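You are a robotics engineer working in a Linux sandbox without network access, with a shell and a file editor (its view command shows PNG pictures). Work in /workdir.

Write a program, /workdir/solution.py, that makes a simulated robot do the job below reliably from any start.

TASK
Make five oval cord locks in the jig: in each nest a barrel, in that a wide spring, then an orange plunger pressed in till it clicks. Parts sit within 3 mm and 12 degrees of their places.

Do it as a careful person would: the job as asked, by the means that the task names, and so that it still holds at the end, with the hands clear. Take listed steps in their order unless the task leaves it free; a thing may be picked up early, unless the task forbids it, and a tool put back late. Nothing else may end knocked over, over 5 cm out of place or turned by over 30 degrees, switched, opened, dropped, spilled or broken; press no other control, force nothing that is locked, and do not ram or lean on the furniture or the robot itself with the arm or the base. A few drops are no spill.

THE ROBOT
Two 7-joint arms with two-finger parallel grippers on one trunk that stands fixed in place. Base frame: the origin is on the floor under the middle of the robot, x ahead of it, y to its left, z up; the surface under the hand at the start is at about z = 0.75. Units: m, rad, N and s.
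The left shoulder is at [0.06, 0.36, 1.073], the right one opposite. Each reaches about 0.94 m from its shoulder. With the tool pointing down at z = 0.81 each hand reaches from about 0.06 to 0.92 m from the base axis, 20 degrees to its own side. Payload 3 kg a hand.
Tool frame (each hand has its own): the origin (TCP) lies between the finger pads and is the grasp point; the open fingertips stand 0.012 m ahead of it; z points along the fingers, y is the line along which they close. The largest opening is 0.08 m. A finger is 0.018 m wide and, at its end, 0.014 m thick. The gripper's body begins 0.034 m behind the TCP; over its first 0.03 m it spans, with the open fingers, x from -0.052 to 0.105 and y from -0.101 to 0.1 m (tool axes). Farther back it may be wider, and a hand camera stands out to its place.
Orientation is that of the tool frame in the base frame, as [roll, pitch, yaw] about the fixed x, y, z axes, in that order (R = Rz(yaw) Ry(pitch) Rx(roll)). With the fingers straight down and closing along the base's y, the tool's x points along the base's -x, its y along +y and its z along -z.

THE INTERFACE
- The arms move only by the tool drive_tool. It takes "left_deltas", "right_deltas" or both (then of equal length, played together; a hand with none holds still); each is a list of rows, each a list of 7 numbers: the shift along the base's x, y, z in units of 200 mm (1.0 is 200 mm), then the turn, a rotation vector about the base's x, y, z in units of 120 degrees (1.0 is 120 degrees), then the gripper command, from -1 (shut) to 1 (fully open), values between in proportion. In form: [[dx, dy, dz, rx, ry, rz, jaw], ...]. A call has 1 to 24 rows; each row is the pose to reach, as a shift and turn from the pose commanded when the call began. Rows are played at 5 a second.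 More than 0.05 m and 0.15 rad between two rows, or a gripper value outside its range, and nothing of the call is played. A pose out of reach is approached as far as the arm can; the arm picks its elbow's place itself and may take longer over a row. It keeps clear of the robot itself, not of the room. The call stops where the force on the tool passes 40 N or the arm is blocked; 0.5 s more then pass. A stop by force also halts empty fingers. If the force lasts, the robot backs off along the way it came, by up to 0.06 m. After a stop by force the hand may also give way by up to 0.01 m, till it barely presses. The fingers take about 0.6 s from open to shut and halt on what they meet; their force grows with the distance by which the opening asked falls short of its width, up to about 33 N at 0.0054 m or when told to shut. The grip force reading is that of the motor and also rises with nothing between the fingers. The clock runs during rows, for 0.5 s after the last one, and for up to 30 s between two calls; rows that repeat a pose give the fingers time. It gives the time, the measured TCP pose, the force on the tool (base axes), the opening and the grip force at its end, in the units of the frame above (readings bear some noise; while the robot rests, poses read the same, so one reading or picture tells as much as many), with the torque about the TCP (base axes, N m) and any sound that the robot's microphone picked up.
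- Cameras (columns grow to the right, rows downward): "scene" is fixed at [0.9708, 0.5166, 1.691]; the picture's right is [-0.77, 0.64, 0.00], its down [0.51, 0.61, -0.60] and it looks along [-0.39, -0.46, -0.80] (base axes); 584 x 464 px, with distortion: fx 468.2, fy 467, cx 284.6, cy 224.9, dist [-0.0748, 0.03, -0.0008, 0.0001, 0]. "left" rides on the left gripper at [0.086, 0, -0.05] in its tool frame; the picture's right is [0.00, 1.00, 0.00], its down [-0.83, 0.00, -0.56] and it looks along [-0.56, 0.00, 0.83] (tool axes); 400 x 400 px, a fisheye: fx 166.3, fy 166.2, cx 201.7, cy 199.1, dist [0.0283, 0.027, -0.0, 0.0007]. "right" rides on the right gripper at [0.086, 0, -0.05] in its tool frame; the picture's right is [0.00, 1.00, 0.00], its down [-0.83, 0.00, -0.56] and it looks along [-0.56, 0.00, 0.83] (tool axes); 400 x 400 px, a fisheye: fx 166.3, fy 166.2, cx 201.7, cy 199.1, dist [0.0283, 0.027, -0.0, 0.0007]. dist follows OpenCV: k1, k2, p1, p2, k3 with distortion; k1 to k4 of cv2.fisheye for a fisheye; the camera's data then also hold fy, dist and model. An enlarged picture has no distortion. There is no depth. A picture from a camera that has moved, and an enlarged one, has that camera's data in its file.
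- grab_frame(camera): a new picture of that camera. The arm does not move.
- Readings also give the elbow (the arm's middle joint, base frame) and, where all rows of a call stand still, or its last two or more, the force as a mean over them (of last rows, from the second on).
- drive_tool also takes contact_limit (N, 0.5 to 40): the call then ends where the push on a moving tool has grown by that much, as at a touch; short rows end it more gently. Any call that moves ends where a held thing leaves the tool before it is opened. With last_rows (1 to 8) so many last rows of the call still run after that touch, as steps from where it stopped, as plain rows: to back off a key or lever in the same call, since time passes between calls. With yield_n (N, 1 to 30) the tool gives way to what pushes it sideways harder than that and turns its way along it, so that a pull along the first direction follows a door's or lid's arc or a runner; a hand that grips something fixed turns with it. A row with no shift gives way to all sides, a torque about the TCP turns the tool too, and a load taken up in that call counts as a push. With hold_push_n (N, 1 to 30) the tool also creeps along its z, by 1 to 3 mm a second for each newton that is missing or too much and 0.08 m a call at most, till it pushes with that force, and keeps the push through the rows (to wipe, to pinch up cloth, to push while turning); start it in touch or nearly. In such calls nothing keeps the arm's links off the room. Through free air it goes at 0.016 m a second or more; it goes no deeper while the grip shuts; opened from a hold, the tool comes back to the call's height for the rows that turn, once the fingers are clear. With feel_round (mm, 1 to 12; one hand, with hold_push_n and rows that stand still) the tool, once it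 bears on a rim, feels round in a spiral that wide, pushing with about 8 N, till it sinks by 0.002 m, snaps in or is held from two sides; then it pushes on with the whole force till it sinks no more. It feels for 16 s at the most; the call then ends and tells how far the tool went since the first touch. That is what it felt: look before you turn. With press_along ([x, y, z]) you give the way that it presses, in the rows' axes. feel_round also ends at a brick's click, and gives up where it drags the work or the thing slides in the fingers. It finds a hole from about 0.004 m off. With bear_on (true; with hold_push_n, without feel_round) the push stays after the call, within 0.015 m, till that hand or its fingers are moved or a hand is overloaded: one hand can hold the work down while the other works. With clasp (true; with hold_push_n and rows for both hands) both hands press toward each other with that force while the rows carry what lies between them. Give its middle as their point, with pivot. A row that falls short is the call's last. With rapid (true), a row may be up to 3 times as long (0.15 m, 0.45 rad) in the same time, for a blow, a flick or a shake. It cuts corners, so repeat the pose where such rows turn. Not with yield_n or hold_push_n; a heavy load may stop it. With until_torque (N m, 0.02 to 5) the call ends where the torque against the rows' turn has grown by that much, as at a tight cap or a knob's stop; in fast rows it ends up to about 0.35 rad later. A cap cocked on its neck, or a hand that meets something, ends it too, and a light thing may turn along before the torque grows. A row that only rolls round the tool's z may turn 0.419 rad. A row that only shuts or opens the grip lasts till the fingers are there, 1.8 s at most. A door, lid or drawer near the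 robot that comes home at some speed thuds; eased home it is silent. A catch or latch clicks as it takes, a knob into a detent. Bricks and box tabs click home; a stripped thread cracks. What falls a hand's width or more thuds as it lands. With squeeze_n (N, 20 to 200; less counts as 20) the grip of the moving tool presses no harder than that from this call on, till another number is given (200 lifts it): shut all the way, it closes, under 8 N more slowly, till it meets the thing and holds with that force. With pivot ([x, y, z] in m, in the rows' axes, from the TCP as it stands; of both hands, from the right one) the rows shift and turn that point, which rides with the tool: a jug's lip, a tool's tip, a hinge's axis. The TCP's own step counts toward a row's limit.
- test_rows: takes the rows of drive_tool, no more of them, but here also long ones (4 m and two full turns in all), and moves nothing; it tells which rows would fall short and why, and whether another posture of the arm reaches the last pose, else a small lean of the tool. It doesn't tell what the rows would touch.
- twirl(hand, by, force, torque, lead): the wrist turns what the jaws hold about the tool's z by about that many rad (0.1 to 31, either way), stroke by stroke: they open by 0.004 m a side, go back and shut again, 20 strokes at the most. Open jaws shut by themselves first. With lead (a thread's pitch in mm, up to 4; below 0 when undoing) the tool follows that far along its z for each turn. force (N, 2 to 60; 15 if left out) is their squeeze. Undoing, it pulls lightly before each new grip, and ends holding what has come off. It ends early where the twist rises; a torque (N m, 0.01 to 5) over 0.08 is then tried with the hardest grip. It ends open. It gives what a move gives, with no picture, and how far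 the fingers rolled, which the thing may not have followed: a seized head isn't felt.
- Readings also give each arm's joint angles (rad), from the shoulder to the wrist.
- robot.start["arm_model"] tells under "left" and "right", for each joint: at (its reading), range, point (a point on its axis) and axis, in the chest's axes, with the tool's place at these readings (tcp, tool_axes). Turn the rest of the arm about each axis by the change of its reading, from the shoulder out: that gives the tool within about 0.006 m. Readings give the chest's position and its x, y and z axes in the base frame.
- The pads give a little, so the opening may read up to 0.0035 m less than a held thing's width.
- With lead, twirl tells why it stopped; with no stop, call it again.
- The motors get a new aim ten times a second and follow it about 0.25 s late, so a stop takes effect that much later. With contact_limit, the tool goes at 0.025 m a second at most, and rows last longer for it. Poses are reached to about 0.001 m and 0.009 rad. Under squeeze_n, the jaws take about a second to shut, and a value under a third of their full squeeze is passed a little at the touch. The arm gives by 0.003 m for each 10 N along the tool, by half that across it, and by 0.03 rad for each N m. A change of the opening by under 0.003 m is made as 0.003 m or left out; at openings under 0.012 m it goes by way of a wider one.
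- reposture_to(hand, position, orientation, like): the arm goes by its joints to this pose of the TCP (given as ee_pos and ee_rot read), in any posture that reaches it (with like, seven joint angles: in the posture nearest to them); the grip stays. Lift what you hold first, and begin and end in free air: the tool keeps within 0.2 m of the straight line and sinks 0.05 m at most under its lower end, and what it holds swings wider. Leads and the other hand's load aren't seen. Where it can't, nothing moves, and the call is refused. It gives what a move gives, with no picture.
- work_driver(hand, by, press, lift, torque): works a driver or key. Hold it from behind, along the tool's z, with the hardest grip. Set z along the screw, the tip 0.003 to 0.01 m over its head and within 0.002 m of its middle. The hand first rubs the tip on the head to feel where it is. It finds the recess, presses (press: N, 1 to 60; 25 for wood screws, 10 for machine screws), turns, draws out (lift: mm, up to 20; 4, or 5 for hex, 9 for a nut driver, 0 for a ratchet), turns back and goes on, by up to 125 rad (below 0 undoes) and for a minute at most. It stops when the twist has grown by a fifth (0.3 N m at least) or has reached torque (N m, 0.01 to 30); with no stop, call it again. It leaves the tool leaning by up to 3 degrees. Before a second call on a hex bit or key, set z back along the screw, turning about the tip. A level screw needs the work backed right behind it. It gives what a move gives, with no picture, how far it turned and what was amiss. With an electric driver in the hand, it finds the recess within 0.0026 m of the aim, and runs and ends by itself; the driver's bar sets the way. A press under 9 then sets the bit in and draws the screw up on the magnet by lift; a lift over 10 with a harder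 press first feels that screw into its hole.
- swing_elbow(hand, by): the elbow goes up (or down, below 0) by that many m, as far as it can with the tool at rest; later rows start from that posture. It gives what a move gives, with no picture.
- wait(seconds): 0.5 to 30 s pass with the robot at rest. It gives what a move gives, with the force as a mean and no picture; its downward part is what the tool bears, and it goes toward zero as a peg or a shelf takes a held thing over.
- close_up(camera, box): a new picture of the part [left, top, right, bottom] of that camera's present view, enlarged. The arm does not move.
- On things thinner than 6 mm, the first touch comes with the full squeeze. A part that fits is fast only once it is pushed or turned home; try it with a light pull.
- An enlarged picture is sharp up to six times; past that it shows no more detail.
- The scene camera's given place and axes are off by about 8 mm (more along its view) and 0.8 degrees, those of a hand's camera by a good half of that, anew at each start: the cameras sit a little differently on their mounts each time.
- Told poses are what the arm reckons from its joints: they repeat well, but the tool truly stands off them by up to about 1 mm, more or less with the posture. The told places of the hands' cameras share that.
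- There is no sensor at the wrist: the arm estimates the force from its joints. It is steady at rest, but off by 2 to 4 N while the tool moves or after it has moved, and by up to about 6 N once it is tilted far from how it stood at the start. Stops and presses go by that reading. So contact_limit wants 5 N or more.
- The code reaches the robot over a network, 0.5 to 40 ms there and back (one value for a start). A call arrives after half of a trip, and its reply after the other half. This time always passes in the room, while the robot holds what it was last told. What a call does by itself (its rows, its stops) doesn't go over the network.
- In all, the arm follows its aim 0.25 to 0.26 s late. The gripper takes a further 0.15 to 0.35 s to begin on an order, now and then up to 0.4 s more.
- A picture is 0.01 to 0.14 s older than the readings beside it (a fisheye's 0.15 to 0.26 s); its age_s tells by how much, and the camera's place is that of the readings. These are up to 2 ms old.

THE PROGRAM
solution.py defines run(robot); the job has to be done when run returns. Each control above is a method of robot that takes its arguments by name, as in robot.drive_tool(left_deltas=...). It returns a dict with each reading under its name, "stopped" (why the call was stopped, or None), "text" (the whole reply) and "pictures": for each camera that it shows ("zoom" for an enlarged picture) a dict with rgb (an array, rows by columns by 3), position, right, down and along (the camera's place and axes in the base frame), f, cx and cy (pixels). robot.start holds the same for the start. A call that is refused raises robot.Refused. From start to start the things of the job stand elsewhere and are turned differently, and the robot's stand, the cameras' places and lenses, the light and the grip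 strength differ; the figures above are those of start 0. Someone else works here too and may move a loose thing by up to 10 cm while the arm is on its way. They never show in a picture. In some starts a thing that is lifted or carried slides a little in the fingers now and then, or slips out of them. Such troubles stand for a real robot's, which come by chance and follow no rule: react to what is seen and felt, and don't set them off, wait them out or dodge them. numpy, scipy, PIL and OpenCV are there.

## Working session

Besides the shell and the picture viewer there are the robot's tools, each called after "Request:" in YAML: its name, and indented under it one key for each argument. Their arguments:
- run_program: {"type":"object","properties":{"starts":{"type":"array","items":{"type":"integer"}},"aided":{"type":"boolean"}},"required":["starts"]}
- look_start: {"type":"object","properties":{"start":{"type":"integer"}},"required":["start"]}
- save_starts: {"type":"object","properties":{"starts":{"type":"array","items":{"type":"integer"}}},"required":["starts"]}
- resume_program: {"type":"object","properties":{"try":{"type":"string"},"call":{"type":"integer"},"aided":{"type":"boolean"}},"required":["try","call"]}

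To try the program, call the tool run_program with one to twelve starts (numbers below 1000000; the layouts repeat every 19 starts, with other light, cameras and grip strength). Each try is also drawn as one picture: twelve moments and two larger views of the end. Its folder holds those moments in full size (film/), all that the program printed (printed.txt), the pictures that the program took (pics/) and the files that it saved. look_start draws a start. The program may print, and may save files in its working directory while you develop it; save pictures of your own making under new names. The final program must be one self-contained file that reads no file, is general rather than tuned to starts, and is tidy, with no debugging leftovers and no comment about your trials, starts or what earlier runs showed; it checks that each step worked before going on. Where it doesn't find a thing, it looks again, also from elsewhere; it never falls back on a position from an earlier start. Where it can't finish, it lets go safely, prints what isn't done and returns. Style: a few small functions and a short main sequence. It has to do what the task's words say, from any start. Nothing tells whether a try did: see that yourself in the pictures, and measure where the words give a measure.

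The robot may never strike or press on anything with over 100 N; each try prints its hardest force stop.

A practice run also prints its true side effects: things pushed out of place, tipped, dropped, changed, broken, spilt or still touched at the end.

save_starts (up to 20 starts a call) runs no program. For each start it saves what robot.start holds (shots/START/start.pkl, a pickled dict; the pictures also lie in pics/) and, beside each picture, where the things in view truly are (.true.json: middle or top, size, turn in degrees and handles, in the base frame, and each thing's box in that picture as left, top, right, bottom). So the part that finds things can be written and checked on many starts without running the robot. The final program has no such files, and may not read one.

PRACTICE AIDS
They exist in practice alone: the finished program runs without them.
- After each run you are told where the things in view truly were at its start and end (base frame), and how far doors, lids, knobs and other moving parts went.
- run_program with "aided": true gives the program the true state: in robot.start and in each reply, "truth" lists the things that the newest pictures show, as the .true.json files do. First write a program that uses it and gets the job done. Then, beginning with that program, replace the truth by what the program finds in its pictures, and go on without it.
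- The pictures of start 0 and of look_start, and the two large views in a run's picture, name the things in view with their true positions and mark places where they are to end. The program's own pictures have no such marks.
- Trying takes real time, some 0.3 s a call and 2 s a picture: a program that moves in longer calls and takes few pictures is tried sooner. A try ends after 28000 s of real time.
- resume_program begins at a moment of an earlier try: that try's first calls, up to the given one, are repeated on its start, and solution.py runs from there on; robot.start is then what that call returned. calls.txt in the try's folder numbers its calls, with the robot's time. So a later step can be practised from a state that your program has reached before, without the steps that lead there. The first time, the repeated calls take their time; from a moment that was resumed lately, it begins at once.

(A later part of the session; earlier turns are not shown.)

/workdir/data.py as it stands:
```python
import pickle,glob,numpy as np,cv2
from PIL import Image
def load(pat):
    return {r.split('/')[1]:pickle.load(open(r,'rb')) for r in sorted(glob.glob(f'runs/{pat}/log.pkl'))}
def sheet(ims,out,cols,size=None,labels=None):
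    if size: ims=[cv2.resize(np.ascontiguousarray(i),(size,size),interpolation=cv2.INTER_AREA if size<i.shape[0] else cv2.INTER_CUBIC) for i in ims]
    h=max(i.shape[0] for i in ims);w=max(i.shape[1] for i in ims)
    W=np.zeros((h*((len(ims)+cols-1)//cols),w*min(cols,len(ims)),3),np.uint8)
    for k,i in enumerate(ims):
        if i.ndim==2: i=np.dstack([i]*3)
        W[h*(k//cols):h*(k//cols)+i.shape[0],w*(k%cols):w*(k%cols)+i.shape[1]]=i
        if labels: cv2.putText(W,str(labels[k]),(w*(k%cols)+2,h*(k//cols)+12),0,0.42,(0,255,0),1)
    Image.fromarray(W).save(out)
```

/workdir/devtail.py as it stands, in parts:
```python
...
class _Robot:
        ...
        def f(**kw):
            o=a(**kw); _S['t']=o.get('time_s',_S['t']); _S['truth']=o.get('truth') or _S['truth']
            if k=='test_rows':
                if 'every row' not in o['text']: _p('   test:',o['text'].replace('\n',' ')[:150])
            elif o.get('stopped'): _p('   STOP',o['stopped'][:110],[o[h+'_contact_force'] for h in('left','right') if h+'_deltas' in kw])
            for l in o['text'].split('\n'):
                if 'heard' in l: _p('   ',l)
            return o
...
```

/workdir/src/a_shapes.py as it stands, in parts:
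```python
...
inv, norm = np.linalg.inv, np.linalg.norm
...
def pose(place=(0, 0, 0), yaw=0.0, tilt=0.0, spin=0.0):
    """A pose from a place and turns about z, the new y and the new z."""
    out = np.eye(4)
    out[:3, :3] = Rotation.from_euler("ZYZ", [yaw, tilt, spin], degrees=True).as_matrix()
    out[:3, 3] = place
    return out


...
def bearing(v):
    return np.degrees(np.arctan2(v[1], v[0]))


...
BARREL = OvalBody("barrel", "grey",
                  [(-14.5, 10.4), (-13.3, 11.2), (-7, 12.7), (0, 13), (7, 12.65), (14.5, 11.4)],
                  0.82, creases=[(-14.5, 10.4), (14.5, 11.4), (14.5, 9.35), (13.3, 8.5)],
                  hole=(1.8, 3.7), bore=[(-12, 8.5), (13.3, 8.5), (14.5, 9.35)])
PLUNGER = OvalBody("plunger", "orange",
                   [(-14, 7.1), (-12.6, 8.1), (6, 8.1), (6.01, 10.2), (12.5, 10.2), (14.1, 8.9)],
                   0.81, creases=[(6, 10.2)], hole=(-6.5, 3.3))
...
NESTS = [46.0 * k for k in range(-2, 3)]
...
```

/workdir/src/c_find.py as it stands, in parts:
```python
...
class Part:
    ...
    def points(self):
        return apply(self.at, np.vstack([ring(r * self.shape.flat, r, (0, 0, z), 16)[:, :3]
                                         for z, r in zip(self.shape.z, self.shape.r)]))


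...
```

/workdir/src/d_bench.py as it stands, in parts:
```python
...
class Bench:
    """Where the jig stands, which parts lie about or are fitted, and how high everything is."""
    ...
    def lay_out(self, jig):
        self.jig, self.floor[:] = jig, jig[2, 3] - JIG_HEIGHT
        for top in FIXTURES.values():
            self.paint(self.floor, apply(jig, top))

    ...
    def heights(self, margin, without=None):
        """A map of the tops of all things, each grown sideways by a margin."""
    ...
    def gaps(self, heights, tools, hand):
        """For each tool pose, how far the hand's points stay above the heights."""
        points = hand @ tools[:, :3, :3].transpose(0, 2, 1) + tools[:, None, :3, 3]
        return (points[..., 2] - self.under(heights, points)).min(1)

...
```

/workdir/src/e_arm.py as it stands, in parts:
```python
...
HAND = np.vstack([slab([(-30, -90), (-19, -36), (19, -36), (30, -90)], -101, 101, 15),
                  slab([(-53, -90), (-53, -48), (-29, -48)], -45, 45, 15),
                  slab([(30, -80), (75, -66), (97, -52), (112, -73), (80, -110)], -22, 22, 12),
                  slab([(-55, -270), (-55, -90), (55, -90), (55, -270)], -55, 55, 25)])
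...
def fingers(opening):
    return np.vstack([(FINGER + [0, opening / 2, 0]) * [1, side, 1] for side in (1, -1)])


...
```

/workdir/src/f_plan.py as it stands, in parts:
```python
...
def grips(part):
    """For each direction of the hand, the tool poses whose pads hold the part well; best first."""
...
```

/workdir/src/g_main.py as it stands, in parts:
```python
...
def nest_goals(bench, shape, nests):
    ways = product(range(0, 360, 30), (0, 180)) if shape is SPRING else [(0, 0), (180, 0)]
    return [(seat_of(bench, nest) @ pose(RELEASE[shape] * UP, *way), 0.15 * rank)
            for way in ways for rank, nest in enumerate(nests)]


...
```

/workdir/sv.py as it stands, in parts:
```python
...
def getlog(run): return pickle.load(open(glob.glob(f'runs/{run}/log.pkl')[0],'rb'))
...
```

```bash
cd /workdir && cat runs/008_start2/log.txt | cut -c1-200; cat sv.py
```

```text
   7.1   fit #-1 find_jig/set_up JIG 0.35 [783.8 -71.  780.7] yaw 90 tilt 0 
  14.5   fit #2 find_jig JIG 0.80 [780.4 -69.2 781.4] yaw 90 tilt 0 
  18.1   fit #4 calibrate/set_up FINGERS 0.85 [ 626.4 -142.2  836.3] yaw 90 tilt 180 
  28.1   fit #6 calibrate/set_up FINGERS 0.83 [631.5   2.  831.9] yaw 90 tilt 180 
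  34.4   fit #8 set_up JIG 0.89 [784.4 -69.5 780.6] yaw 90 tilt 0 
 106.6 SURVEY cpu 35 b0.71(778,157) b0.68(628,-192) b0.62(630,-138) b0.62(614,-330) b0.61(724,-28) p0.75(734,-100) p0.69(630,28) p0.66(699,-280) p0.62(770,-313) p0.58(702,-204) s0.85(601,81) s0.83(717
 116.0   fit #20 inspect BARREL 0.69 [ 614.7 -329.6  773.5] yaw -101 tilt 1 err [-0.3  0.4  0.5] yaw -1 tilt 1
 116.0 PLAN barrel cpu 0.5 right yaw -11 lean 5 -> [ 784.3 -161.5  785.7] yaw -90 tilt 0 yaw -0 lean 6 held [-0.6 -0.  10. ]
 120.0   fit #21 pick/fit_one BARREL 0.79 [ 614.7 -329.8  773.5] yaw -100 tilt 1 err [-0.3  0.2  0.5] yaw -0 tilt 1
 123.0   lower left -0.5
 124.9   grip 0.0 -> 25.0 [-0.1  0.5  0.1  2.2 -0.2  0.3  0.4]
 126.4   fit #22 see_held/fit_one BARREL 0.76 [ 614.7 -329.9  803.7] yaw -100 tilt 1 err [-0.3  0.1  0.7] yaw -0 tilt 1
 130.2   fit #23 see_held/insert BARREL 0.77 [ 783.7 -161.3  820. ] yaw -90 tilt 0 err [-0.3  0.7  0. ] yaw -0 tilt -1
 130.2   fit #24 see_seat/insert NEST 0.81 [ 784.8 -161.7  785.7] yaw 90 tilt 0 
 132.6   fit #25 see_held/insert BARREL 0.74 [ 785.2 -161.8  799.7] yaw -90 tilt 0 err [-0.8  0.2 -0.3] yaw -0 tilt -1
 132.6   fit #26 see_seat/insert NEST 0.66 [ 784.7 -161.7  785.8] yaw 90 tilt 0 
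 139.4   lower left 0.3
 141.3   grip 31.0 -> 30.8 [ 0.1  1.   0.2  1.4 -0.3  0.7  0.4]
 148.8   fit #28 see_fitted SUNK[BARREL] 0.77 [ 785.4 -161.4  785.4] yaw 90 tilt 0 err [0.4 0.6 0.4] yaw 0 tilt 0
 157.7   fit #30 inspect BARREL 0.68 [ 627.6 -191.5  774.1] yaw 141 tilt 1 err [-0.4  0.5  1.1] yaw -1 tilt 1
 157.7 PLAN barrel cpu 0.5 right yaw 51 lean 10 -> [ 784.3 -115.5  785.7] yaw 90 tilt 0 yaw -0 lean 10 held [0.7 0.  9.9]
 162.7   fit #31 pick/fit_one BARREL 0.77 [ 627.6 -191.8  773.7] yaw 142 tilt 0 err [-0.4  0.2  0.7] yaw -0 tilt 0
 165.7   lower left 0.2
 167.6   grip 0.0 -> 25.0 [-0.2  0.6  0.4  2.1 -0.4  0.3 -0.4]
 169.1   fit #32 see_held/fit_one BARREL 0.72 [ 626.9 -192.1  803.6] yaw 142 tilt 0 err [-1.1 -0.1  0.6] yaw 0 tilt 0
 173.3   fit #33 see_held/insert BARREL 0.74 [ 784.9 -115.9  820.3] yaw 89 tilt 0 err [-0.1  0.1  0.3] yaw -1 tilt 0
 173.3   fit #34 see_seat/insert NEST 0.78 [ 785.  -115.9  785.7] yaw 90 tilt 0 
 175.7   fit #35 see_held/insert BARREL 0.68 [ 785.6 -115.6  799.1] yaw 90 tilt 0 err [-0.4  0.4  0.1] yaw -0 tilt -1
 175.7   fit #36 see_seat/insert NEST 0.64 [ 785.  -115.9  785.6] yaw 90 tilt 0 
 182.7   lower left -0.1
 184.6   grip 31.0 -> 30.8 [ 0.2  1.   0.1  1.4 -0.2  0.7  0.5]
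 192.1   fit #38 see_fitted SUNK[BARREL] 0.75 [ 784.6 -115.3  785.3] yaw 90 tilt 0 err [-0.4  0.7  0.3] yaw 0 tilt 0
 200.6   fit #40 inspect BARREL 0.69 [ 629.8 -137.8  774.1] yaw 114 tilt 0 err [-0.2  0.2  1.1] yaw 0 tilt 0
 200.6 PLAN barrel cpu 0.5 right yaw 24 lean 10 -> [784.4 -69.5 785.7] yaw 90 tilt 0 yaw -0 lean 10 held [ 4.7 -0.   8.9]
 205.0   fit #41 pick/fit_one BARREL 0.78 [ 629.6 -137.8  773.8] yaw 114 tilt 0 err [-0.4  0.2  0.8] yaw 0 tilt 0
 208.0   lower left -0.6
 209.7   grip 0.0 -> 25.0 [ 0.1  0.6  0.2  2.1 -0.3  0.3  0.2]
 211.2   fit #42 see_held/fit_one BARREL 0.77 [ 629.6 -137.9  803.7] yaw 114 tilt 1 err [-0.4  0.1 -0.3] yaw 0 tilt 1
 214.9   fit #43 see_held/insert BARREL 0.74 [784.1 -69.6 820.5] yaw 89 tilt 0 err [-0.9  0.4 -0.5] yaw 0 tilt -1
 214.9   fit #44 see_seat/insert NEST 0.84 [784.5 -69.8 785.7] yaw 90 tilt 0 
 217.3   fit #45 see_held/insert BARREL 0.71 [784.6 -70.  799.5] yaw 90 tilt 0 err [-0.4 -0.   0.5] yaw -0 tilt -1
 217.3   fit #46 see_seat/insert NEST 0.69 [784.4 -69.7 785.8] yaw 90 tilt 0 
 224.1   lower left 0.1
 225.8   grip 31.0 -> 30.8 [ 0.3  1.   0.1  1.2 -0.2  0.7  0.5]
 233.1   fit #48 see_fitted SUNK[BARREL] 0.73 [785.4 -69.4 785.5] yaw 90 tilt 0 err [-0.6  0.6  0.5] yaw 0 tilt 0
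 242.8   fit #50 inspect BARREL 0.70 [723.8 -27.7 773.5] yaw 151 tilt 0 err [-0.2  0.3  0.5] yaw 0 tilt 0
 242.8 PLAN barrel cpu 0.5 right yaw 61 lean 10 -> [784.4 -23.5 785.7] yaw 90 tilt 0 yaw -0 lean 10 held [-4.3  0.  12.9]
 248.2   fit #51 pick/fit_one BARREL 0.78 [723.9 -27.5 773.5] yaw 151 tilt 0 err [-0.1  0.5  0.5] yaw 0 tilt 0
 251.2   lower left -0.4
 253.1   grip 0.0 -> 25.0 [ 0.1  1.   0.4  1.5 -0.4  0.6 -0.5]
 254.6   fit #52 see_held/fit_one BARREL 0.75 [723.1 -27.9 804. ] yaw 152 tilt 1 err [-0.9  0.1  0. ] yaw 1 tilt 1
 259.0   fit #53 see_held/insert BARREL 0.77 [784.  -23.6 820.4] yaw 90 tilt 0 err [-1.   0.4  0.4] yaw 0 tilt -1
 259.0   fit #54 see_seat/insert NEST 0.79 [784.7 -23.6 785.7] yaw 90 tilt 0 
 261.4   fit #55 see_held/insert BARREL 0.75 [785.1 -23.9 799.8] yaw 89 tilt 0 err [-0.9  0.1 -0.2] yaw -0 tilt -1
 261.4   fit #56 see_seat/insert NEST 0.63 [784.8 -23.8 785.7] yaw 90 tilt 0 
 268.3   lower left -0.1
 270.2   grip 31.0 -> 30.8 [ 0.4  1.1  0.1  1.1 -0.2  0.8  0.6]
 277.5   fit #58 see_fitted SUNK[BARREL] 0.78 [785.4 -24.3 785.2] yaw 90 tilt 0 err [-0.6  0.7  0.2] yaw 0 tilt 0
 294.1   fit #60 inspect BARREL 0.78 [778.9 156.8 775. ] yaw -168 tilt 0 err [-0.1  0.8 -0. ] yaw -0 tilt 0
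 294.1 PLAN barrel cpu 0.5 left yaw -78 lean 15 -> [784.5  22.5 785.7] yaw -90 tilt 0 yaw -0 lean 15 held [ 3.  -0.   9.9]
 299.9   fit #61 pick/fit_one BARREL 0.82 [778.9 156.7 774.9] yaw -168 tilt 1 err [-0.1  0.7 -0.1] yaw 0 tilt 1
 302.9   lower left 0.1
 304.7   grip 0.0 -> 25.0 [-0.1  1.   0.5  1.4 -0.2  0.7 -1.1]
 306.2   fit #62 see_held/fit_one BARREL 0.78 [779.  157.1 804.9] yaw -168 tilt 0 err [ 0.   1.1 -0.1] yaw -0 tilt 0
 311.2   fit #63 see_held/insert BARREL 0.76 [783.8  22.4 820.6] yaw -90 tilt 0 err [-0.2  1.4 -0.4] yaw -0 tilt -1
 311.2   fit #64 see_seat/insert NEST 0.66 [785.5  22.8 785.4] yaw 90 tilt 0 
 313.6   fit #65 see_held/insert BARREL 0.77 [785.9  23.3 799.2] yaw -90 tilt 0 err [-0.1  1.3  0.2] yaw 0 tilt 0
 313.6   fit #66 see_seat/insert NEST 0.50 [785.5  22.8 785.4] yaw 90 tilt 0 
 320.4   lower left -0.4
 322.1   grip 31.0 -> 30.8 [ 0.5  1.1 -0.   1.2 -0.1  0.6  0.6]
 329.6   fit #68 see_fitted SUNK[BARREL] 0.73 [785.6  22.4 785.3] yaw 90 tilt 0 err [-0.4  1.4  0.3] yaw -0 tilt 0
 347.1   fit #70 inspect SPRING 0.83 [ 718.1 -150.6  766.3] yaw -132 tilt 0 err [0.1 0.4 0.3] yaw 0 tilt 0
 347.1 PLAN spring cpu 0.5 right yaw 51 lean 10 -> [ 785.5 -161.4  801.4] yaw -180 tilt 0 yaw 0 lean 9 held [-0.  0. 14.]
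 352.8   fit #71 pick/fit_one SPRING 0.82 [ 718.2 -150.5  766.3] yaw -128 tilt 1 err [0.2 0.5 0.3] yaw 0 tilt 1
 355.8   lower left 0.2
 357.7   grip 0.0 -> 10.9 [-0.   0.8  0.3  1.7 -0.3  0.5 -0.5]
 359.2   fit #72 see_held/fit_one SPRING 0.45 [ 718.8 -149.9  795.7] yaw -125 tilt 1 err [ 0.8  2.1 -0.3] yaw 0 tilt 1
 363.5   fit #73 see_held/insert SPRING 0.28 [ 793.  -160.9  833.5] yaw -155 tilt 3 err [ 9.   0.1 -0.5] yaw 0 tilt 1
 363.5   fit #74 see_seat/insert SUNK[BARREL] 0.77 [ 785.3 -161.3  785.3] yaw 90 tilt 0 err [0.3 0.7 0.3] yaw 0 tilt 0
 365.8   fit #75 see_held/insert SPRING 0.44 [ 781.5 -161.3  813.5] yaw 86 tilt 12 err [-2.5  0.7  1.5] yaw 0 tilt 10
 365.8   fit #76 see_seat/insert SUNK[BARREL] 0.66 [ 785.1 -161.3  785.6] yaw 90 tilt 0 err [0.1 0.7 0.6] yaw 0 tilt 0
 371.9   lower left 0.1
 373.8   grip 16.9 -> 16.8 [ 0.2  1.   0.1  1.1 -0.1  1.1  0.3]
 386.5   fit #79 inspect SPRING 0.82 [658.5 -80.9 766.6] yaw 140 tilt 1 err [-0.5  0.1  0.6] yaw 0 tilt 1
 386.5 PLAN spring cpu 0.4 right yaw 66 lean 10 -> [ 784.6 -115.2  801.3] yaw 90 tilt 0 yaw 15 lean 9 held [-5.  0. 14.]
 392.1   fit #80 pick/fit_one SPRING 0.78 [658.4 -80.8 766.5] yaw 143 tilt 1 err [-0.6  0.2  0.5] yaw 0 tilt 1
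 395.1   lower left -0.8
 397.0   grip 0.0 -> 10.9 [ 0.   0.8  0.4  1.9 -0.3  0.5 -0.6]
 398.5   fit #81 see_held/fit_one SPRING 0.50 [659.5 -79.3 797.1] yaw -162 tilt 4 err [ 0.5  1.7 -0.9] yaw 0 tilt 4
 402.8   fit #82 see_held/insert SPRING 0.38 [ 785.2 -115.   832. ] yaw 27 tilt 1 err [2.2 1.  0. ] yaw 0 tilt -3
 402.8   fit #83 see_seat/insert SUNK[BARREL] 0.79 [ 784.6 -115.1  785.3] yaw 90 tilt 0 err [-0.4  0.9  0.3] yaw 0 tilt 0
 405.1   fit #84 see_held/insert SPRING 0.42 [ 780.4 -116.3  811.4] yaw 153 tilt 10 err [-2.6 -0.3 -0.6] yaw 0 tilt 6
 405.1   fit #85 see_seat/insert SUNK[BARREL] 0.71 [ 784.5 -115.2  785.3] yaw 90 tilt 0 err [-0.5  0.8  0.3] yaw 0 tilt 0
 411.4   lower left -0.6
 413.1   grip 16.9 -> 16.8 [ 0.2  1.   0.2  1.2 -0.1  1.   0.1]
 435.9   fit #88 inspect SPRING 0.69 [835.1  63.9 765.8] yaw -100 tilt 1 err [ 0.1  0.9 -0.2] yaw 0 tilt 1
 435.9 PLAN spring cpu 0.4 left yaw -19 lean 30 -> [785.5 -24.3 801.2] yaw -120 tilt 0 yaw -15 lean 29 held [ 9. -0. 14.]
 440.8   fit #89 pick/fit_one SPRING 0.73 [836.3  63.9 765.9] yaw -68 tilt 1 err [ 1.3  0.9 -0.1] yaw 0 tilt 1
 443.8   lower left 0.2
 445.7   grip 0.0 -> 10.9 [ 0.3  1.1  0.1  1.2 -0.2  0.3  0.2]
 447.2   fit #90 see_held/fit_one SPRING 0.57 [836.8  63.7 795.7] yaw -89 tilt 1 err [ 1.8  0.7 -0.3] yaw 0 tilt 0
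 450.4   fit #91 see_held/insert SPRING 0.36 [780.4 -21.8 833.6] yaw -91 tilt 10 err [-2.6  3.2  0.6] yaw 0 tilt 9
 450.4   fit #92 see_seat/insert SUNK[BARREL] 0.84 [786.  -23.3 785.1] yaw 90 tilt 0 err [0.  1.7 0.1] yaw 0 tilt 0
 452.7   fit #93 see_held/insert SPRING 0.38 [781.3 -21.  812.3] yaw -64 tilt 10 err [-2.7  3.   0.3] yaw 0 tilt 9
 452.7   fit #94 see_seat/insert SUNK[BARREL] 0.81 [786.3 -23.4 784.9] yaw 90 tilt 0 err [ 0.3  1.6 -0.1] yaw 0 tilt 0
 458.5   lower left 0.3
 460.4   grip 16.9 -> 16.8 [ 0.5  1.  -0.   1.3 -0.2  0.3  0.4]
 473.8   fit #97 inspect SPRING 0.84 [602.2  81.6 757.2] yaw 39 tilt 1 err [0.2 0.6 0.2] yaw 0 tilt 1
 473.8 PLAN spring cpu 0.5 left yaw 7 lean 15 -> [785.6  22.4 801.3] yaw 30 tilt 0 yaw -30 lean 15 held [ 7. -0. 13.]
 478.1   fit #98 pick/fit_one SPRING 0.84 [602.9  81.8 757.2] yaw 65 tilt 0 err [0.9 0.8 0.2] yaw 0 tilt 0
 481.1   lower left -0.6
 483.0   grip 0.0 -> 11.3 [ 0.7  0.7 -0.2  2.1 -0.2  0.2  0.8]
 484.5   fit #99 see_held/fit_one SPRING 0.68 [604.2  82.3 787.5] yaw 38 tilt 1 err [ 2.2  1.3 -0.5] yaw 0 tilt 1
 488.4   fit #100 see_held/insert SPRING 0.41 [793.8  18.2 833.6] yaw -178 tilt 2 err [ 9.8 -4.8  0.6] yaw 0 tilt 1
 488.4   fit #101 see_seat/insert SUNK[BARREL] 0.82 [785.9  22.4 785.2] yaw 90 tilt 0 err [-0.1  1.4  0.2] yaw -0 tilt 0
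 490.7   fit #102 see_held/insert SPRING 0.44 [777.   27.1 810.4] yaw 85 tilt 2 err [ 1.   0.1 -0.6] yaw 0 tilt -1
 490.7   fit #103 see_seat/insert SUNK[BARREL] 0.72 [786.   22.4 785.2] yaw 90 tilt 0 err [-0.   1.4  0.2] yaw -0 tilt 0
 497.0   lower left 0.4
 499.1   grip 17.3 -> 17.2 [ 0.4  1.   0.1  1.2 -0.1  0.7 -0. ]
 513.7   fit #106 inspect SPRING 0.84 [778.6 290.7 757.8] yaw 115 tilt 0 err [-0.4  0.7  0.8] yaw 0 tilt 0
 513.7 PLAN spring cpu 0.4 left yaw 26 lean 20 -> [785.5 -69.4 801.5] yaw 60 tilt 0 yaw -30 lean 20 held [ 6. -0. 13.]
 518.5   fit #107 pick/fit_one SPRING 0.84 [778.8 291.2 757.7] yaw 146 tilt 0 err [-0.2  1.2  0.7] yaw 0 tilt 0
 521.5   lower left -0.4
 523.2   grip 0.0 -> 10.9 [ 0.4  0.9 -0.3  1.7 -0.   0.3  0.7]
 524.7   fit #108 see_held/fit_one SPRING 0.73 [780.1 292.6 786.5] yaw 124 tilt 0 err [ 2.1  1.6 -0.5] yaw 0 tilt 0
 529.4   fit #109 see_held/insert SPRING 0.34 [787.1 -70.1 830.8] yaw 94 tilt 1 err [ 3.1 -0.1 -3.2] yaw 0 tilt -0
 529.4   fit #110 see_seat/insert SUNK[BARREL] 0.78 [785.8 -68.3 785.3] yaw 90 tilt 0 err [-0.2  1.7  0.3] yaw 0 tilt 0
 531.7   fit #111 see_held/insert SPRING 0.44 [786.8 -69.6 810.4] yaw 92 tilt 11 err [ 2.8 -1.6 -1.6] yaw 0 tilt 11
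 531.7   fit #112 see_seat/insert SUNK[BARREL] 0.68 [785.6 -68.1 785.5] yaw 90 tilt 0 err [-0.4  1.9  0.5] yaw 0 tilt 0
 537.7    STOP stopped in row 10 (left hand): the force on the tool changed by as much as was asked; the commanded pose now l [[-2.8, 2.3, 1.0]]
 537.7   lower left 5.6
 541.7   lower left 0.6
 543.4   grip 16.9 -> 17.2 [ 0.4  1.1  0.1  1.2 -0.1  0.3  0.1]
 563.8   fit #115 inspect PLUNGER 0.76 [ 769.1 -313.3  766.3] yaw -143 tilt 85 err [0.1 0.7 0.3] yaw -0 tilt 0
 563.8 PLAN plunger cpu 0.1 None
 563.8 PLAN plunger cpu 0.2 None
 563.8 MISHAP no grip on the plunger is free
 571.4   fit #117 inspect PLUNGER 0.76 [ 768.7 -313.4  766.7] yaw -143 tilt 85 err [-0.3  0.6  0.7] yaw -0 tilt 0
 571.4 PLAN plunger cpu 0.1 None
 571.4 PLAN plunger cpu 0.2 None
 571.4 MISHAP no grip on the plunger is free
 579.2   fit #119 inspect PLUNGER 0.76 [ 768.9 -313.4  766.2] yaw -143 tilt 85 err [-0.1  0.6  0.2] yaw -0 tilt 0
 579.2 PLAN plunger cpu 0.1 None
 579.2 PLAN plunger cpu 0.2 None
 579.2 MISHAP no grip on the plunger is free
 587.1   fit #121 inspect PLUNGER 0.74 [ 768.9 -313.3  767.1] yaw -143 tilt 85 err [-0.1  0.7  1.1] yaw -0 tilt 0
 587.1 PLAN plunger cpu 0.1 None
 587.1 PLAN plunger cpu 0.2 None
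 587.1 MISHAP no grip on the plunger is free
 594.8   fit #123 inspect PLUNGER 0.76 [ 768.8 -313.2  766.5] yaw -143 tilt 85 err [-0.2  0.8  0.5] yaw -0 tilt 0
 594.8 PLAN plunger cpu 0.1 None
 594.8 PLAN plunger cpu 0.2 None
 594.8 MISHAP no grip on the plunger is free
 602.4   fit #125 inspect PLUNGER 0.76 [ 769.  -313.4  766.5] yaw -143 tilt 85 err [-0.   0.6  0.5] yaw -0 tilt 0
 602.4 PLAN plunger cpu 0.1 None
 602.4 PLAN plunger cpu 0.2 None
 602.4 MISHAP no grip on the plunger is free
 610.0   fit #127 inspect PLUNGER 0.76 [ 769.2 -313.5  766.2] yaw -143 tilt 85 err [0.2 0.5 0.2] yaw -0 tilt 0
 610.0 PLAN plunger cpu 0.1 None
 610.0 PLAN plunger cpu 0.2 None
 610.0 MISHAP no grip on the plunger is free
# usage: sv.py run "idx" [cols] [size] [nofit]
import sys,glob,pickle
from data import *
for f in sorted(glob.glob('src/*.py')): exec(compile(open(f).read(),f,'exec'))
np.set_printoptions(precision=2,suppress=True,linewidth=190)
def getlog(run): return pickle.load(open(glob.glob(f'runs/{run}/log.pkl')[0],'rb'))
def mk(e): return View(cv2.imdecode(e['jpg'],1),e['camera'],e['f'],e['centre'])
def draw(e,size=400,fits=None):
    v=mk(e);sc=size/400;im=cv2.resize((255*(v.rgb/255)**.75).astype(np.uint8),(size,size),interpolation=cv2.INTER_AREA if sc<1 else cv2.INTER_CUBIC)
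    for n,at,s in (e['fits'] if fits is None else fits):
        for u in (v.outline(eval(n),at)[1]+.5)*sc-.5:
            if np.all(abs(u)<5000): cv2.circle(im,tuple(np.rint(u*4).astype(int)),2,(0,255,0) if 'BARREL' in n else (255,0,255) if 'SPRING' in n else (0,255,255),-1,cv2.LINE_AA,2)
    return im
if __name__=='__main__':
    L=getlog(sys.argv[1]);a=sys.argv[2]
    I=[i for i,e in enumerate(L) if a in e['tag']] if a[0].isalpha() and not a.startswith('range') else list(eval(a))
    cols=int(sys.argv[3]) if len(sys.argv)>3 else 5;size=int(sys.argv[4]) if len(sys.argv)>4 else 300
    sheet([draw(L[i],size,[] if len(sys.argv)>5 else None) for i in I],'pics/a.png',cols,labels=['%d %s %s'%(i,L[i]['tag'],'%.2f'%L[i]['fits'][-1][2] if L[i]['fits'] else '') for i in I])
```

```bash
cd /workdir && grep SURVEY runs/008_start2/log.txt; python sv.py 008_start2 "[72,73,75,81,82,84,90,91,93,99,100,102,108,109,111]" 5 340
```

```text
 106.6 SURVEY cpu 35 b0.71(778,157) b0.68(628,-192) b0.62(630,-138) b0.62(614,-330) b0.61(724,-28) p0.75(734,-100) p0.69(630,28) p0.66(699,-280) p0.62(770,-313) p0.58(702,-204) s0.85(601,81) s0.83(717,-150) s0.79(778,290) s0.78(659,-81) s0.68(833,63)
```

View /workdir/pics/a.png

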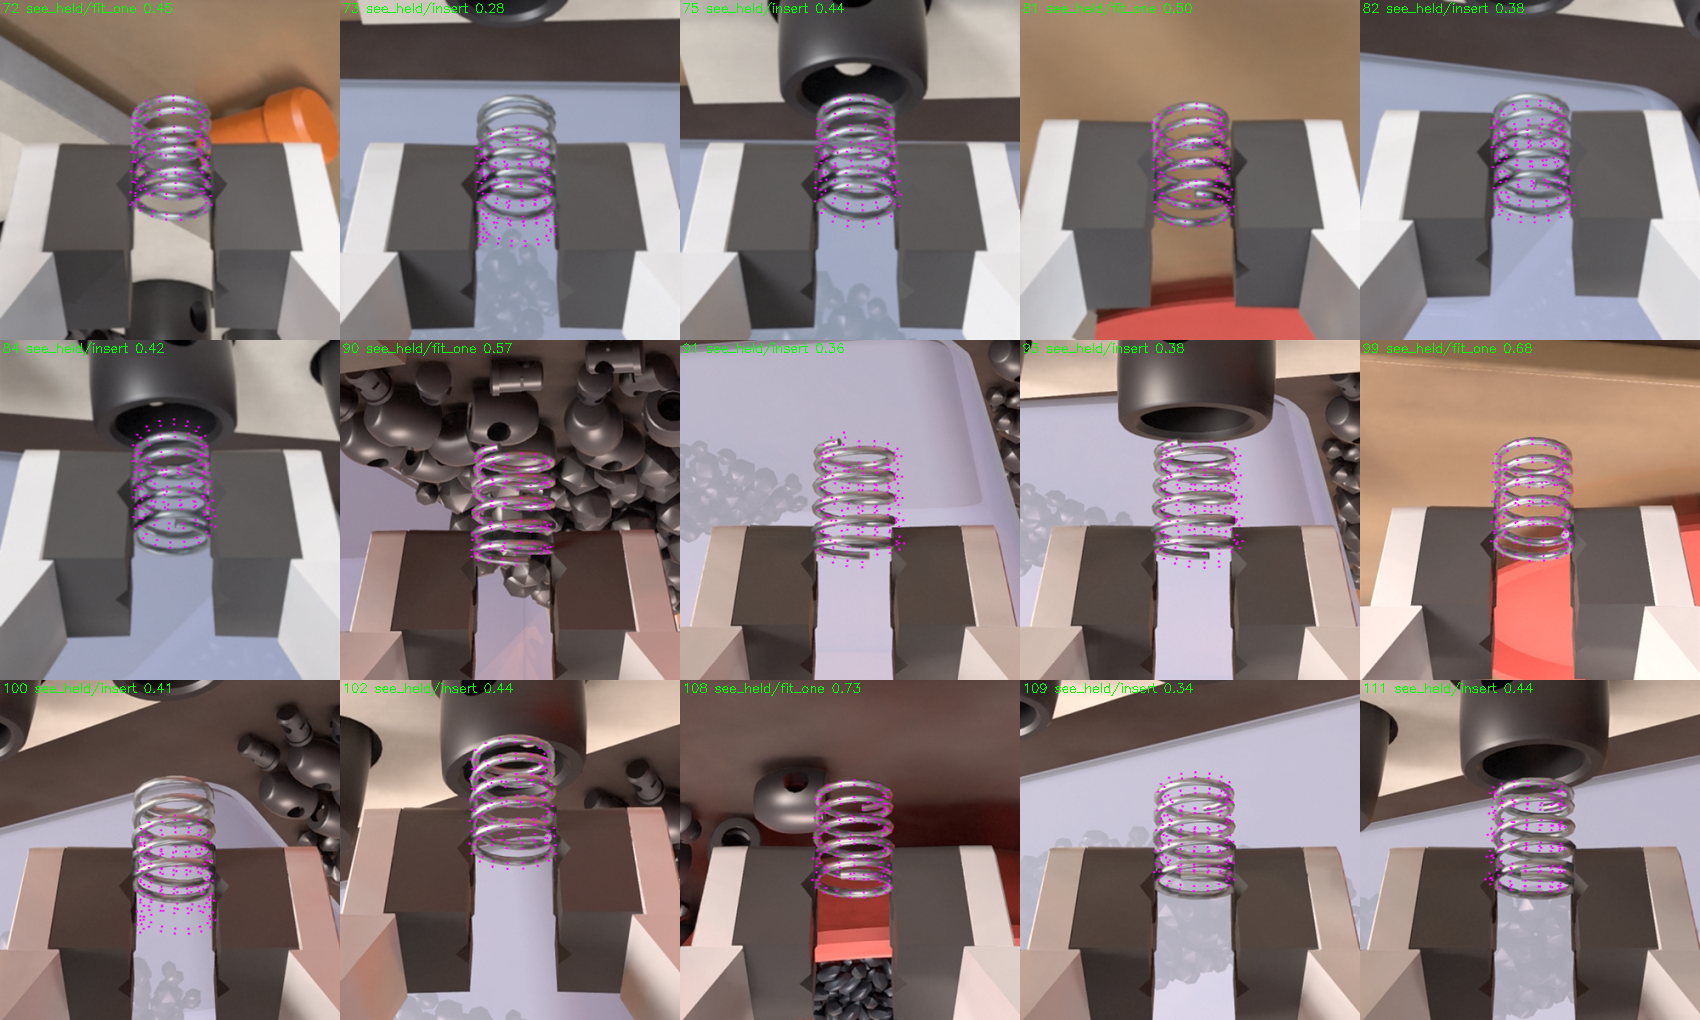

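```bash
cd /workdir && cat > p1.py <<'EOF'
from sv import *
L=getlog('008_start2')
jig=[f for f in L[8]['fits'] if f[0]=='JIG'][0][1]
b=Bench();b.lay_out(jig)
part=Part(PLUNGER,L[115]['fits'][-1][1])
b.loose=[part]
for y in NESTS: b.nests[y]=[Part(BARREL,jig@pose((0,y,4.8)))]
near,far=b.heights(2,part),b.heights(7,part)
goal=nest_goals(b,PLUNGER,[0])
for g in grips(part):
    t=g[0]; 
    s='yaw %.0f lean %.0f n %d'%((bearing(t[:3,1])+90)%360-180,np.degrees(np.arcsin(-t[2,0])),len(g))
    op=np.ptp(part.points@t[:3,1])+7
    h=b.gaps(far,g,HAND);f=b.gaps(near,g,fingers(op))
    c=goal[0][0]@inv(part.at)
    h2=b.gaps(far,c@g,HAND);f2=b.gaps(near,c@g,fingers(op))
    c=goal[1][0]@inv(part.at)
    h3=b.gaps(far,c@g,HAND);f3=b.gaps(near,c@g,fingers(op))
    print(s,'pick %.1f %.1f'%(h.max(),f.max()),((h>4)&(f>1.3)).sum(),'| %.1f %.1f'%(h2.max(),f2.max()),((h>4)&(f>1.3)&(h2>4)&(f2>1.3)).sum(),'| %.1f %.1f'%(h3.max(),f3.max()),((h>4)&(f>1.3)&(h3>4)&(f3>1.3)).sum())
EOF
python p1.py
```

```text
yaw 126 lean -60 n 151 pick -5.0 4.4 0 | 54.2 10.9 0 | -59.3 10.9 0
yaw 126 lean -55 n 153 pick -6.4 4.3 0 | 53.7 10.9 0 | -68.7 10.9 0
yaw 126 lean -50 n 154 pick -76.2 4.2 0 | 51.7 10.9 0 | -78.2 10.9 0
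yaw 126 lean -45 n 155 pick -76.9 3.5 0 | 44.4 10.9 0 | -87.6 10.9 0
yaw 126 lean -40 n 139 pick -78.0 3.7 0 | 34.3 10.3 0 | -97.7 10.3 0
yaw 126 lean -35 n 140 pick -79.9 4.0 0 | 25.6 10.9 0 | -106.4 10.9 0
yaw 126 lean -30 n 141 pick -80.0 4.4 0 | 16.2 10.9 0 | -115.8 10.9 0
yaw 126 lean -25 n 141 pick -80.0 4.5 0 | 5.1 10.9 0 | -126.9 10.9 0
yaw 126 lean -20 n 141 pick -80.2 4.9 0 | -5.5 10.9 0 | -137.6 10.9 0
yaw 126 lean -15 n 141 pick -80.0 5.2 0 | -15.8 11.0 0 | -147.8 11.0 0
yaw 126 lean -10 n 140 pick -79.5 5.6 0 | -25.7 10.8 0 | -157.7 10.8 0
yaw 126 lean -5 n 140 pick -78.6 6.0 0 | -34.6 11.0 0 | -166.6 11.0 0
yaw 126 lean 0 n 141 pick -77.5 6.5 0 | -42.9 11.3 0 | -174.9 11.3 0
yaw 126 lean 5 n 141 pick -78.9 6.1 0 | -50.4 11.5 0 | -182.4 11.5 0
yaw 126 lean 10 n 141 pick -80.7 5.8 0 | -56.3 10.9 0 | -188.4 11.0 0
yaw 126 lean 15 n 140 pick -83.0 5.2 0 | -62.7 10.2 0 | -193.4 10.2 0
yaw 126 lean 20 n 140 pick -85.4 4.9 0 | -75.3 9.6 0 | -194.1 9.6 0
yaw 126 lean 25 n 141 pick -88.2 4.5 0 | -90.9 8.8 0 | -215.3 8.8 0
yaw 126 lean 30 n 141 pick -91.1 4.4 0 | -97.7 7.7 0 | -235.4 7.7 0
yaw 126 lean 35 n 141 pick -103.4 4.3 0 | -113.8 6.4 0 | -254.3 6.4 0
yaw 126 lean 40 n 141 pick -135.3 4.2 0 | -132.2 2.3 0 | -271.8 -1.4 0
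yaw 126 lean 45 n 140 pick -150.2 3.5 0 | -155.8 -4.0 0 | -287.8 -4.0 0
yaw 126 lean 50 n 139 pick -170.4 3.6 0 | -170.2 -6.8 0 | -302.2 -7.9 0
yaw 126 lean 55 n 155 pick -193.7 3.7 0 | -182.3 -10.2 0 | -314.3 -10.2 0
yaw 126 lean 60 n 154 pick -207.7 4.4 0 | -193.2 -16.1 0 | -325.2 -16.0 0
yaw -54 lean -60 n 154 pick -207.7 4.4 0 | -193.2 -16.1 0 | -325.2 -16.0 0
yaw -54 lean -55 n 155 pick -193.7 3.7 0 | -182.3 -10.2 0 | -314.3 -10.2 0
yaw -54 lean -50 n 139 pick -170.4 3.6 0 | -170.2 -6.8 0 | -302.2 -7.9 0
yaw -54 lean -45 n 140 pick -150.2 3.5 0 | -155.8 -4.0 0 | -287.8 -4.0 0
yaw -54 lean -40 n 141 pick -135.3 4.2 0 | -132.2 2.3 0 | -271.8 -1.4 0
yaw -54 lean -35 n 141 pick -103.8 4.3 0 | -113.6 6.4 0 | -254.3 6.4 0
yaw -54 lean -30 n 141 pick -97.7 4.4 0 | -94.7 7.7 0 | -235.4 7.7 0
yaw -54 lean -25 n 141 pick -91.7 4.5 0 | -74.6 8.8 0 | -215.3 8.8 0
yaw -54 lean -20 n 140 pick -85.8 4.9 0 | -53.4 9.6 0 | -194.1 9.6 0
yaw -54 lean -15 n 140 pick -83.0 5.2 0 | -31.4 10.2 0 | -172.1 10.2 0
yaw -54 lean -10 n 141 pick -80.7 5.8 0 | -9.4 10.9 0 | -149.3 11.0 0
yaw -54 lean -5 n 141 pick -78.9 6.1 0 | 6.3 11.5 0 | -126.0 11.5 0
yaw -54 lean 0 n 141 pick -77.5 6.5 0 | 13.8 11.3 0 | -118.2 11.3 0
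yaw -54 lean 5 n 140 pick -78.6 6.0 0 | 19.2 11.0 0 | -112.8 11.0 0
yaw -54 lean 10 n 140 pick -79.5 5.6 0 | 25.0 10.8 0 | -107.1 10.8 0
yaw -54 lean 15 n 141 pick -80.0 5.2 0 | 31.3 11.0 0 | -100.7 11.0 0
yaw -54 lean 20 n 141 pick -80.2 4.9 0 | 37.5 10.9 0 | -94.5 10.9 0
yaw -54 lean 25 n 141 pick -80.0 4.5 0 | 43.9 10.9 0 | -88.1 10.9 0
yaw -54 lean 30 n 141 pick -80.0 4.4 0 | 49.4 10.9 0 | -81.7 10.9 0
yaw -54 lean 35 n 140 pick -79.9 4.0 0 | 53.3 10.9 0 | -75.2 10.9 0
yaw -54 lean 40 n 139 pick -78.0 3.7 0 | 55.0 10.3 0 | -69.4 10.3 0
yaw -54 lean 45 n 155 pick -76.9 3.5 0 | 55.0 10.9 0 | -62.3 10.9 0
yaw -54 lean 50 n 154 pick -76.2 4.2 0 | 54.6 10.9 0 | -56.1 10.9 0
yaw -54 lean 55 n 153 pick -36.5 4.3 0 | 53.6 10.9 0 | -50.0 10.9 0
yaw -54 lean 60 n 151 pick -43.2 4.4 0 | 23.2 10.9 0 | -44.2 10.9 0
```

```bash
cd /workdir && python - <<'EOF'
import pickle,numpy as np
L=pickle.load(open('layouts.pkl','rb'))
print(type(L),len(L))
k=list(L.keys())[2] if isinstance(L,dict) else 2
for t in L[k]: print(t)
EOF
cat data.py; ls runs
```

```text
<class 'dict'> 19
{'name': 'oval barrel', 'centre': [0.724, -0.028, 0.773], 'size': [0.026, 0.021, 0.029], 'yaw': -29.0, 'tilt': 0, 'foot_top_z': [0.759, 0.788], 'box': [94, 195, 105, 207]}
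{'name': 'wide spring', 'centre': [0.718, -0.151, 0.766], 'size': [0.012, 0.011, 0.015], 'yaw': 146.0, 'tilt': 0, 'foot_top_z': [0.759, 0.774]}
{'name': 'oval barrel', 'centre': [0.779, 0.156, 0.775], 'size': [0.026, 0.021, 0.029], 'yaw': -168.0, 'tilt': 0, 'foot_top_z': [0.761, 0.79], 'box': [161, 212, 171, 225]}
{'name': 'wide spring', 'centre': [0.659, -0.081, 0.766], 'size': [0.012, 0.011, 0.015], 'yaw': 60.0, 'tilt': 0, 'foot_top_z': [0.759, 0.774]}
{'name': 'oval barrel', 'centre': [0.63, -0.138, 0.773], 'size': [0.026, 0.021, 0.029], 'yaw': -66.0, 'tilt': 0, 'foot_top_z': [0.759, 0.788], 'box': [51, 166, 64, 178]}
{'name': 'wide spring', 'centre': [0.779, 0.29, 0.757], 'size': [0.012, 0.011, 0.015], 'yaw': 43.0, 'tilt': 0, 'foot_top_z': [0.75, 0.765]}
{'name': 'oval barrel', 'centre': [0.628, -0.192, 0.773], 'size': [0.026, 0.021, 0.029], 'yaw': 142.0, 'tilt': 0, 'foot_top_z': [0.759, 0.788], 'box': [39, 167, 51, 179]}
{'name': 'wide spring', 'centre': [0.602, 0.081, 0.757], 'size': [0.012, 0.011, 0.015], 'yaw': -46.0, 'tilt': 0, 'foot_top_z': [0.75, 0.765]}
{'name': 'oval barrel', 'centre': [0.615, -0.33, 0.773], 'size': [0.026, 0.021, 0.029], 'yaw': -100.0, 'tilt': 0, 'foot_top_z': [0.759, 0.788], 'box': [12, 167, 24, 178]}
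{'name': 'wide spring', 'centre': [0.835, 0.063, 0.766], 'size': [0.012, 0.011, 0.015], 'yaw': -176.0, 'tilt': 0, 'foot_top_z': [0.759, 0.774]}
{'name': 'oval plunger', 'centre': [0.769, -0.314, 0.766], 'size': [0.02, 0.016, 0.028], 'yaw': -143.0, 'tilt': 85, 'foot_top_z': [0.756, 0.777], 'box': [40, 206, 46, 213]}
{'name': 'oval plunger', 'centre': [0.697, -0.281, 0.766], 'size': [0.02, 0.016, 0.028], 'yaw': 118.0, 'tilt': 85, 'foot_top_z': [0.756, 0.777], 'box': [35, 188, 43, 198]}
{'name': 'oval plunger', 'centre': [0.63, 0.027, 0.766], 'size': [0.02, 0.016, 0.028], 'yaw': 102.0, 'tilt': 85, 'foot_top_z': [0.756, 0.777], 'box': [102, 159, 114, 173]}
{'name': 'oval plunger', 'centre': [0.702, -0.204, 0.766], 'size': [0.02, 0.016, 0.028], 'yaw': -138.0, 'tilt': 85, 'foot_top_z': [0.756, 0.777], 'box': [51, 189, 57, 198]}
{'name': 'oval plunger', 'centre': [0.732, -0.101, 0.766], 'size': [0.02, 0.016, 0.028], 'yaw': -92.0, 'tilt': 85, 'foot_top_z': [0.756, 0.777], 'box': [77, 196, 86, 207]}
{'name': 'cord lock barrel', 'centre': [0.836, 0.302, 0.758], 'size': [0.015, 0.016, 0.017], 'yaw': -149.0, 'tilt': 88, 'foot_top_z': [0.748, 0.767]}
import pickle,glob,numpy as np,cv2
from PIL import Image
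def load(pat):
    return {r.split('/')[1]:pickle.load(open(r,'rb')) for r in sorted(glob.glob(f'runs/{pat}/log.pkl'))}
def sheet(ims,out,cols,size=None,labels=None):
    if size: ims=[cv2.resize(np.ascontiguousarray(i),(size,size),interpolation=cv2.INTER_AREA if size<i.shape[0] else cv2.INTER_CUBIC) for i in ims]
    h=max(i.shape[0] for i in ims);w=max(i.shape[1] for i in ims)
    W=np.zeros((h*((len(ims)+cols-1)//cols),w*min(cols,len(ims)),3),np.uint8)
    for k,i in enumerate(ims):
        if i.ndim==2: i=np.dstack([i]*3)
        W[h*(k//cols):h*(k//cols)+i.shape[0],w*(k%cols):w*(k%cols)+i.shape[1]]=i
        if labels: cv2.putText(W,str(labels[k]),(w*(k%cols)+2,h*(k//cols)+12),0,0.42,(0,255,0),1)
    Image.fromarray(W).save(out)
002_start3
003_start3
004_start3
005_start3
006_start3
007_start19
007_start23
007_start24
007_start27
007_start29
007_start32
008_start2
```

```bash
cd /workdir && python sv.py 008_start2 "[0,1,2,16,17,18,114,115]" 4 440 x; ls runs/008_start2 runs/008_start2/film | head -40
```

```text
runs/008_start2:
calls.txt
film
film.png
log.pkl
log.txt
pics
printed.txt
solution.py

runs/008_start2/film:
00_0s.png
01_28s.png
02_57s.png
03_94s.png
04_123s.png
05_158s.png
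06_201s.png
07_251s.png
08_317s.png
09_413s.png
10_515s.png
11_610s.png
```

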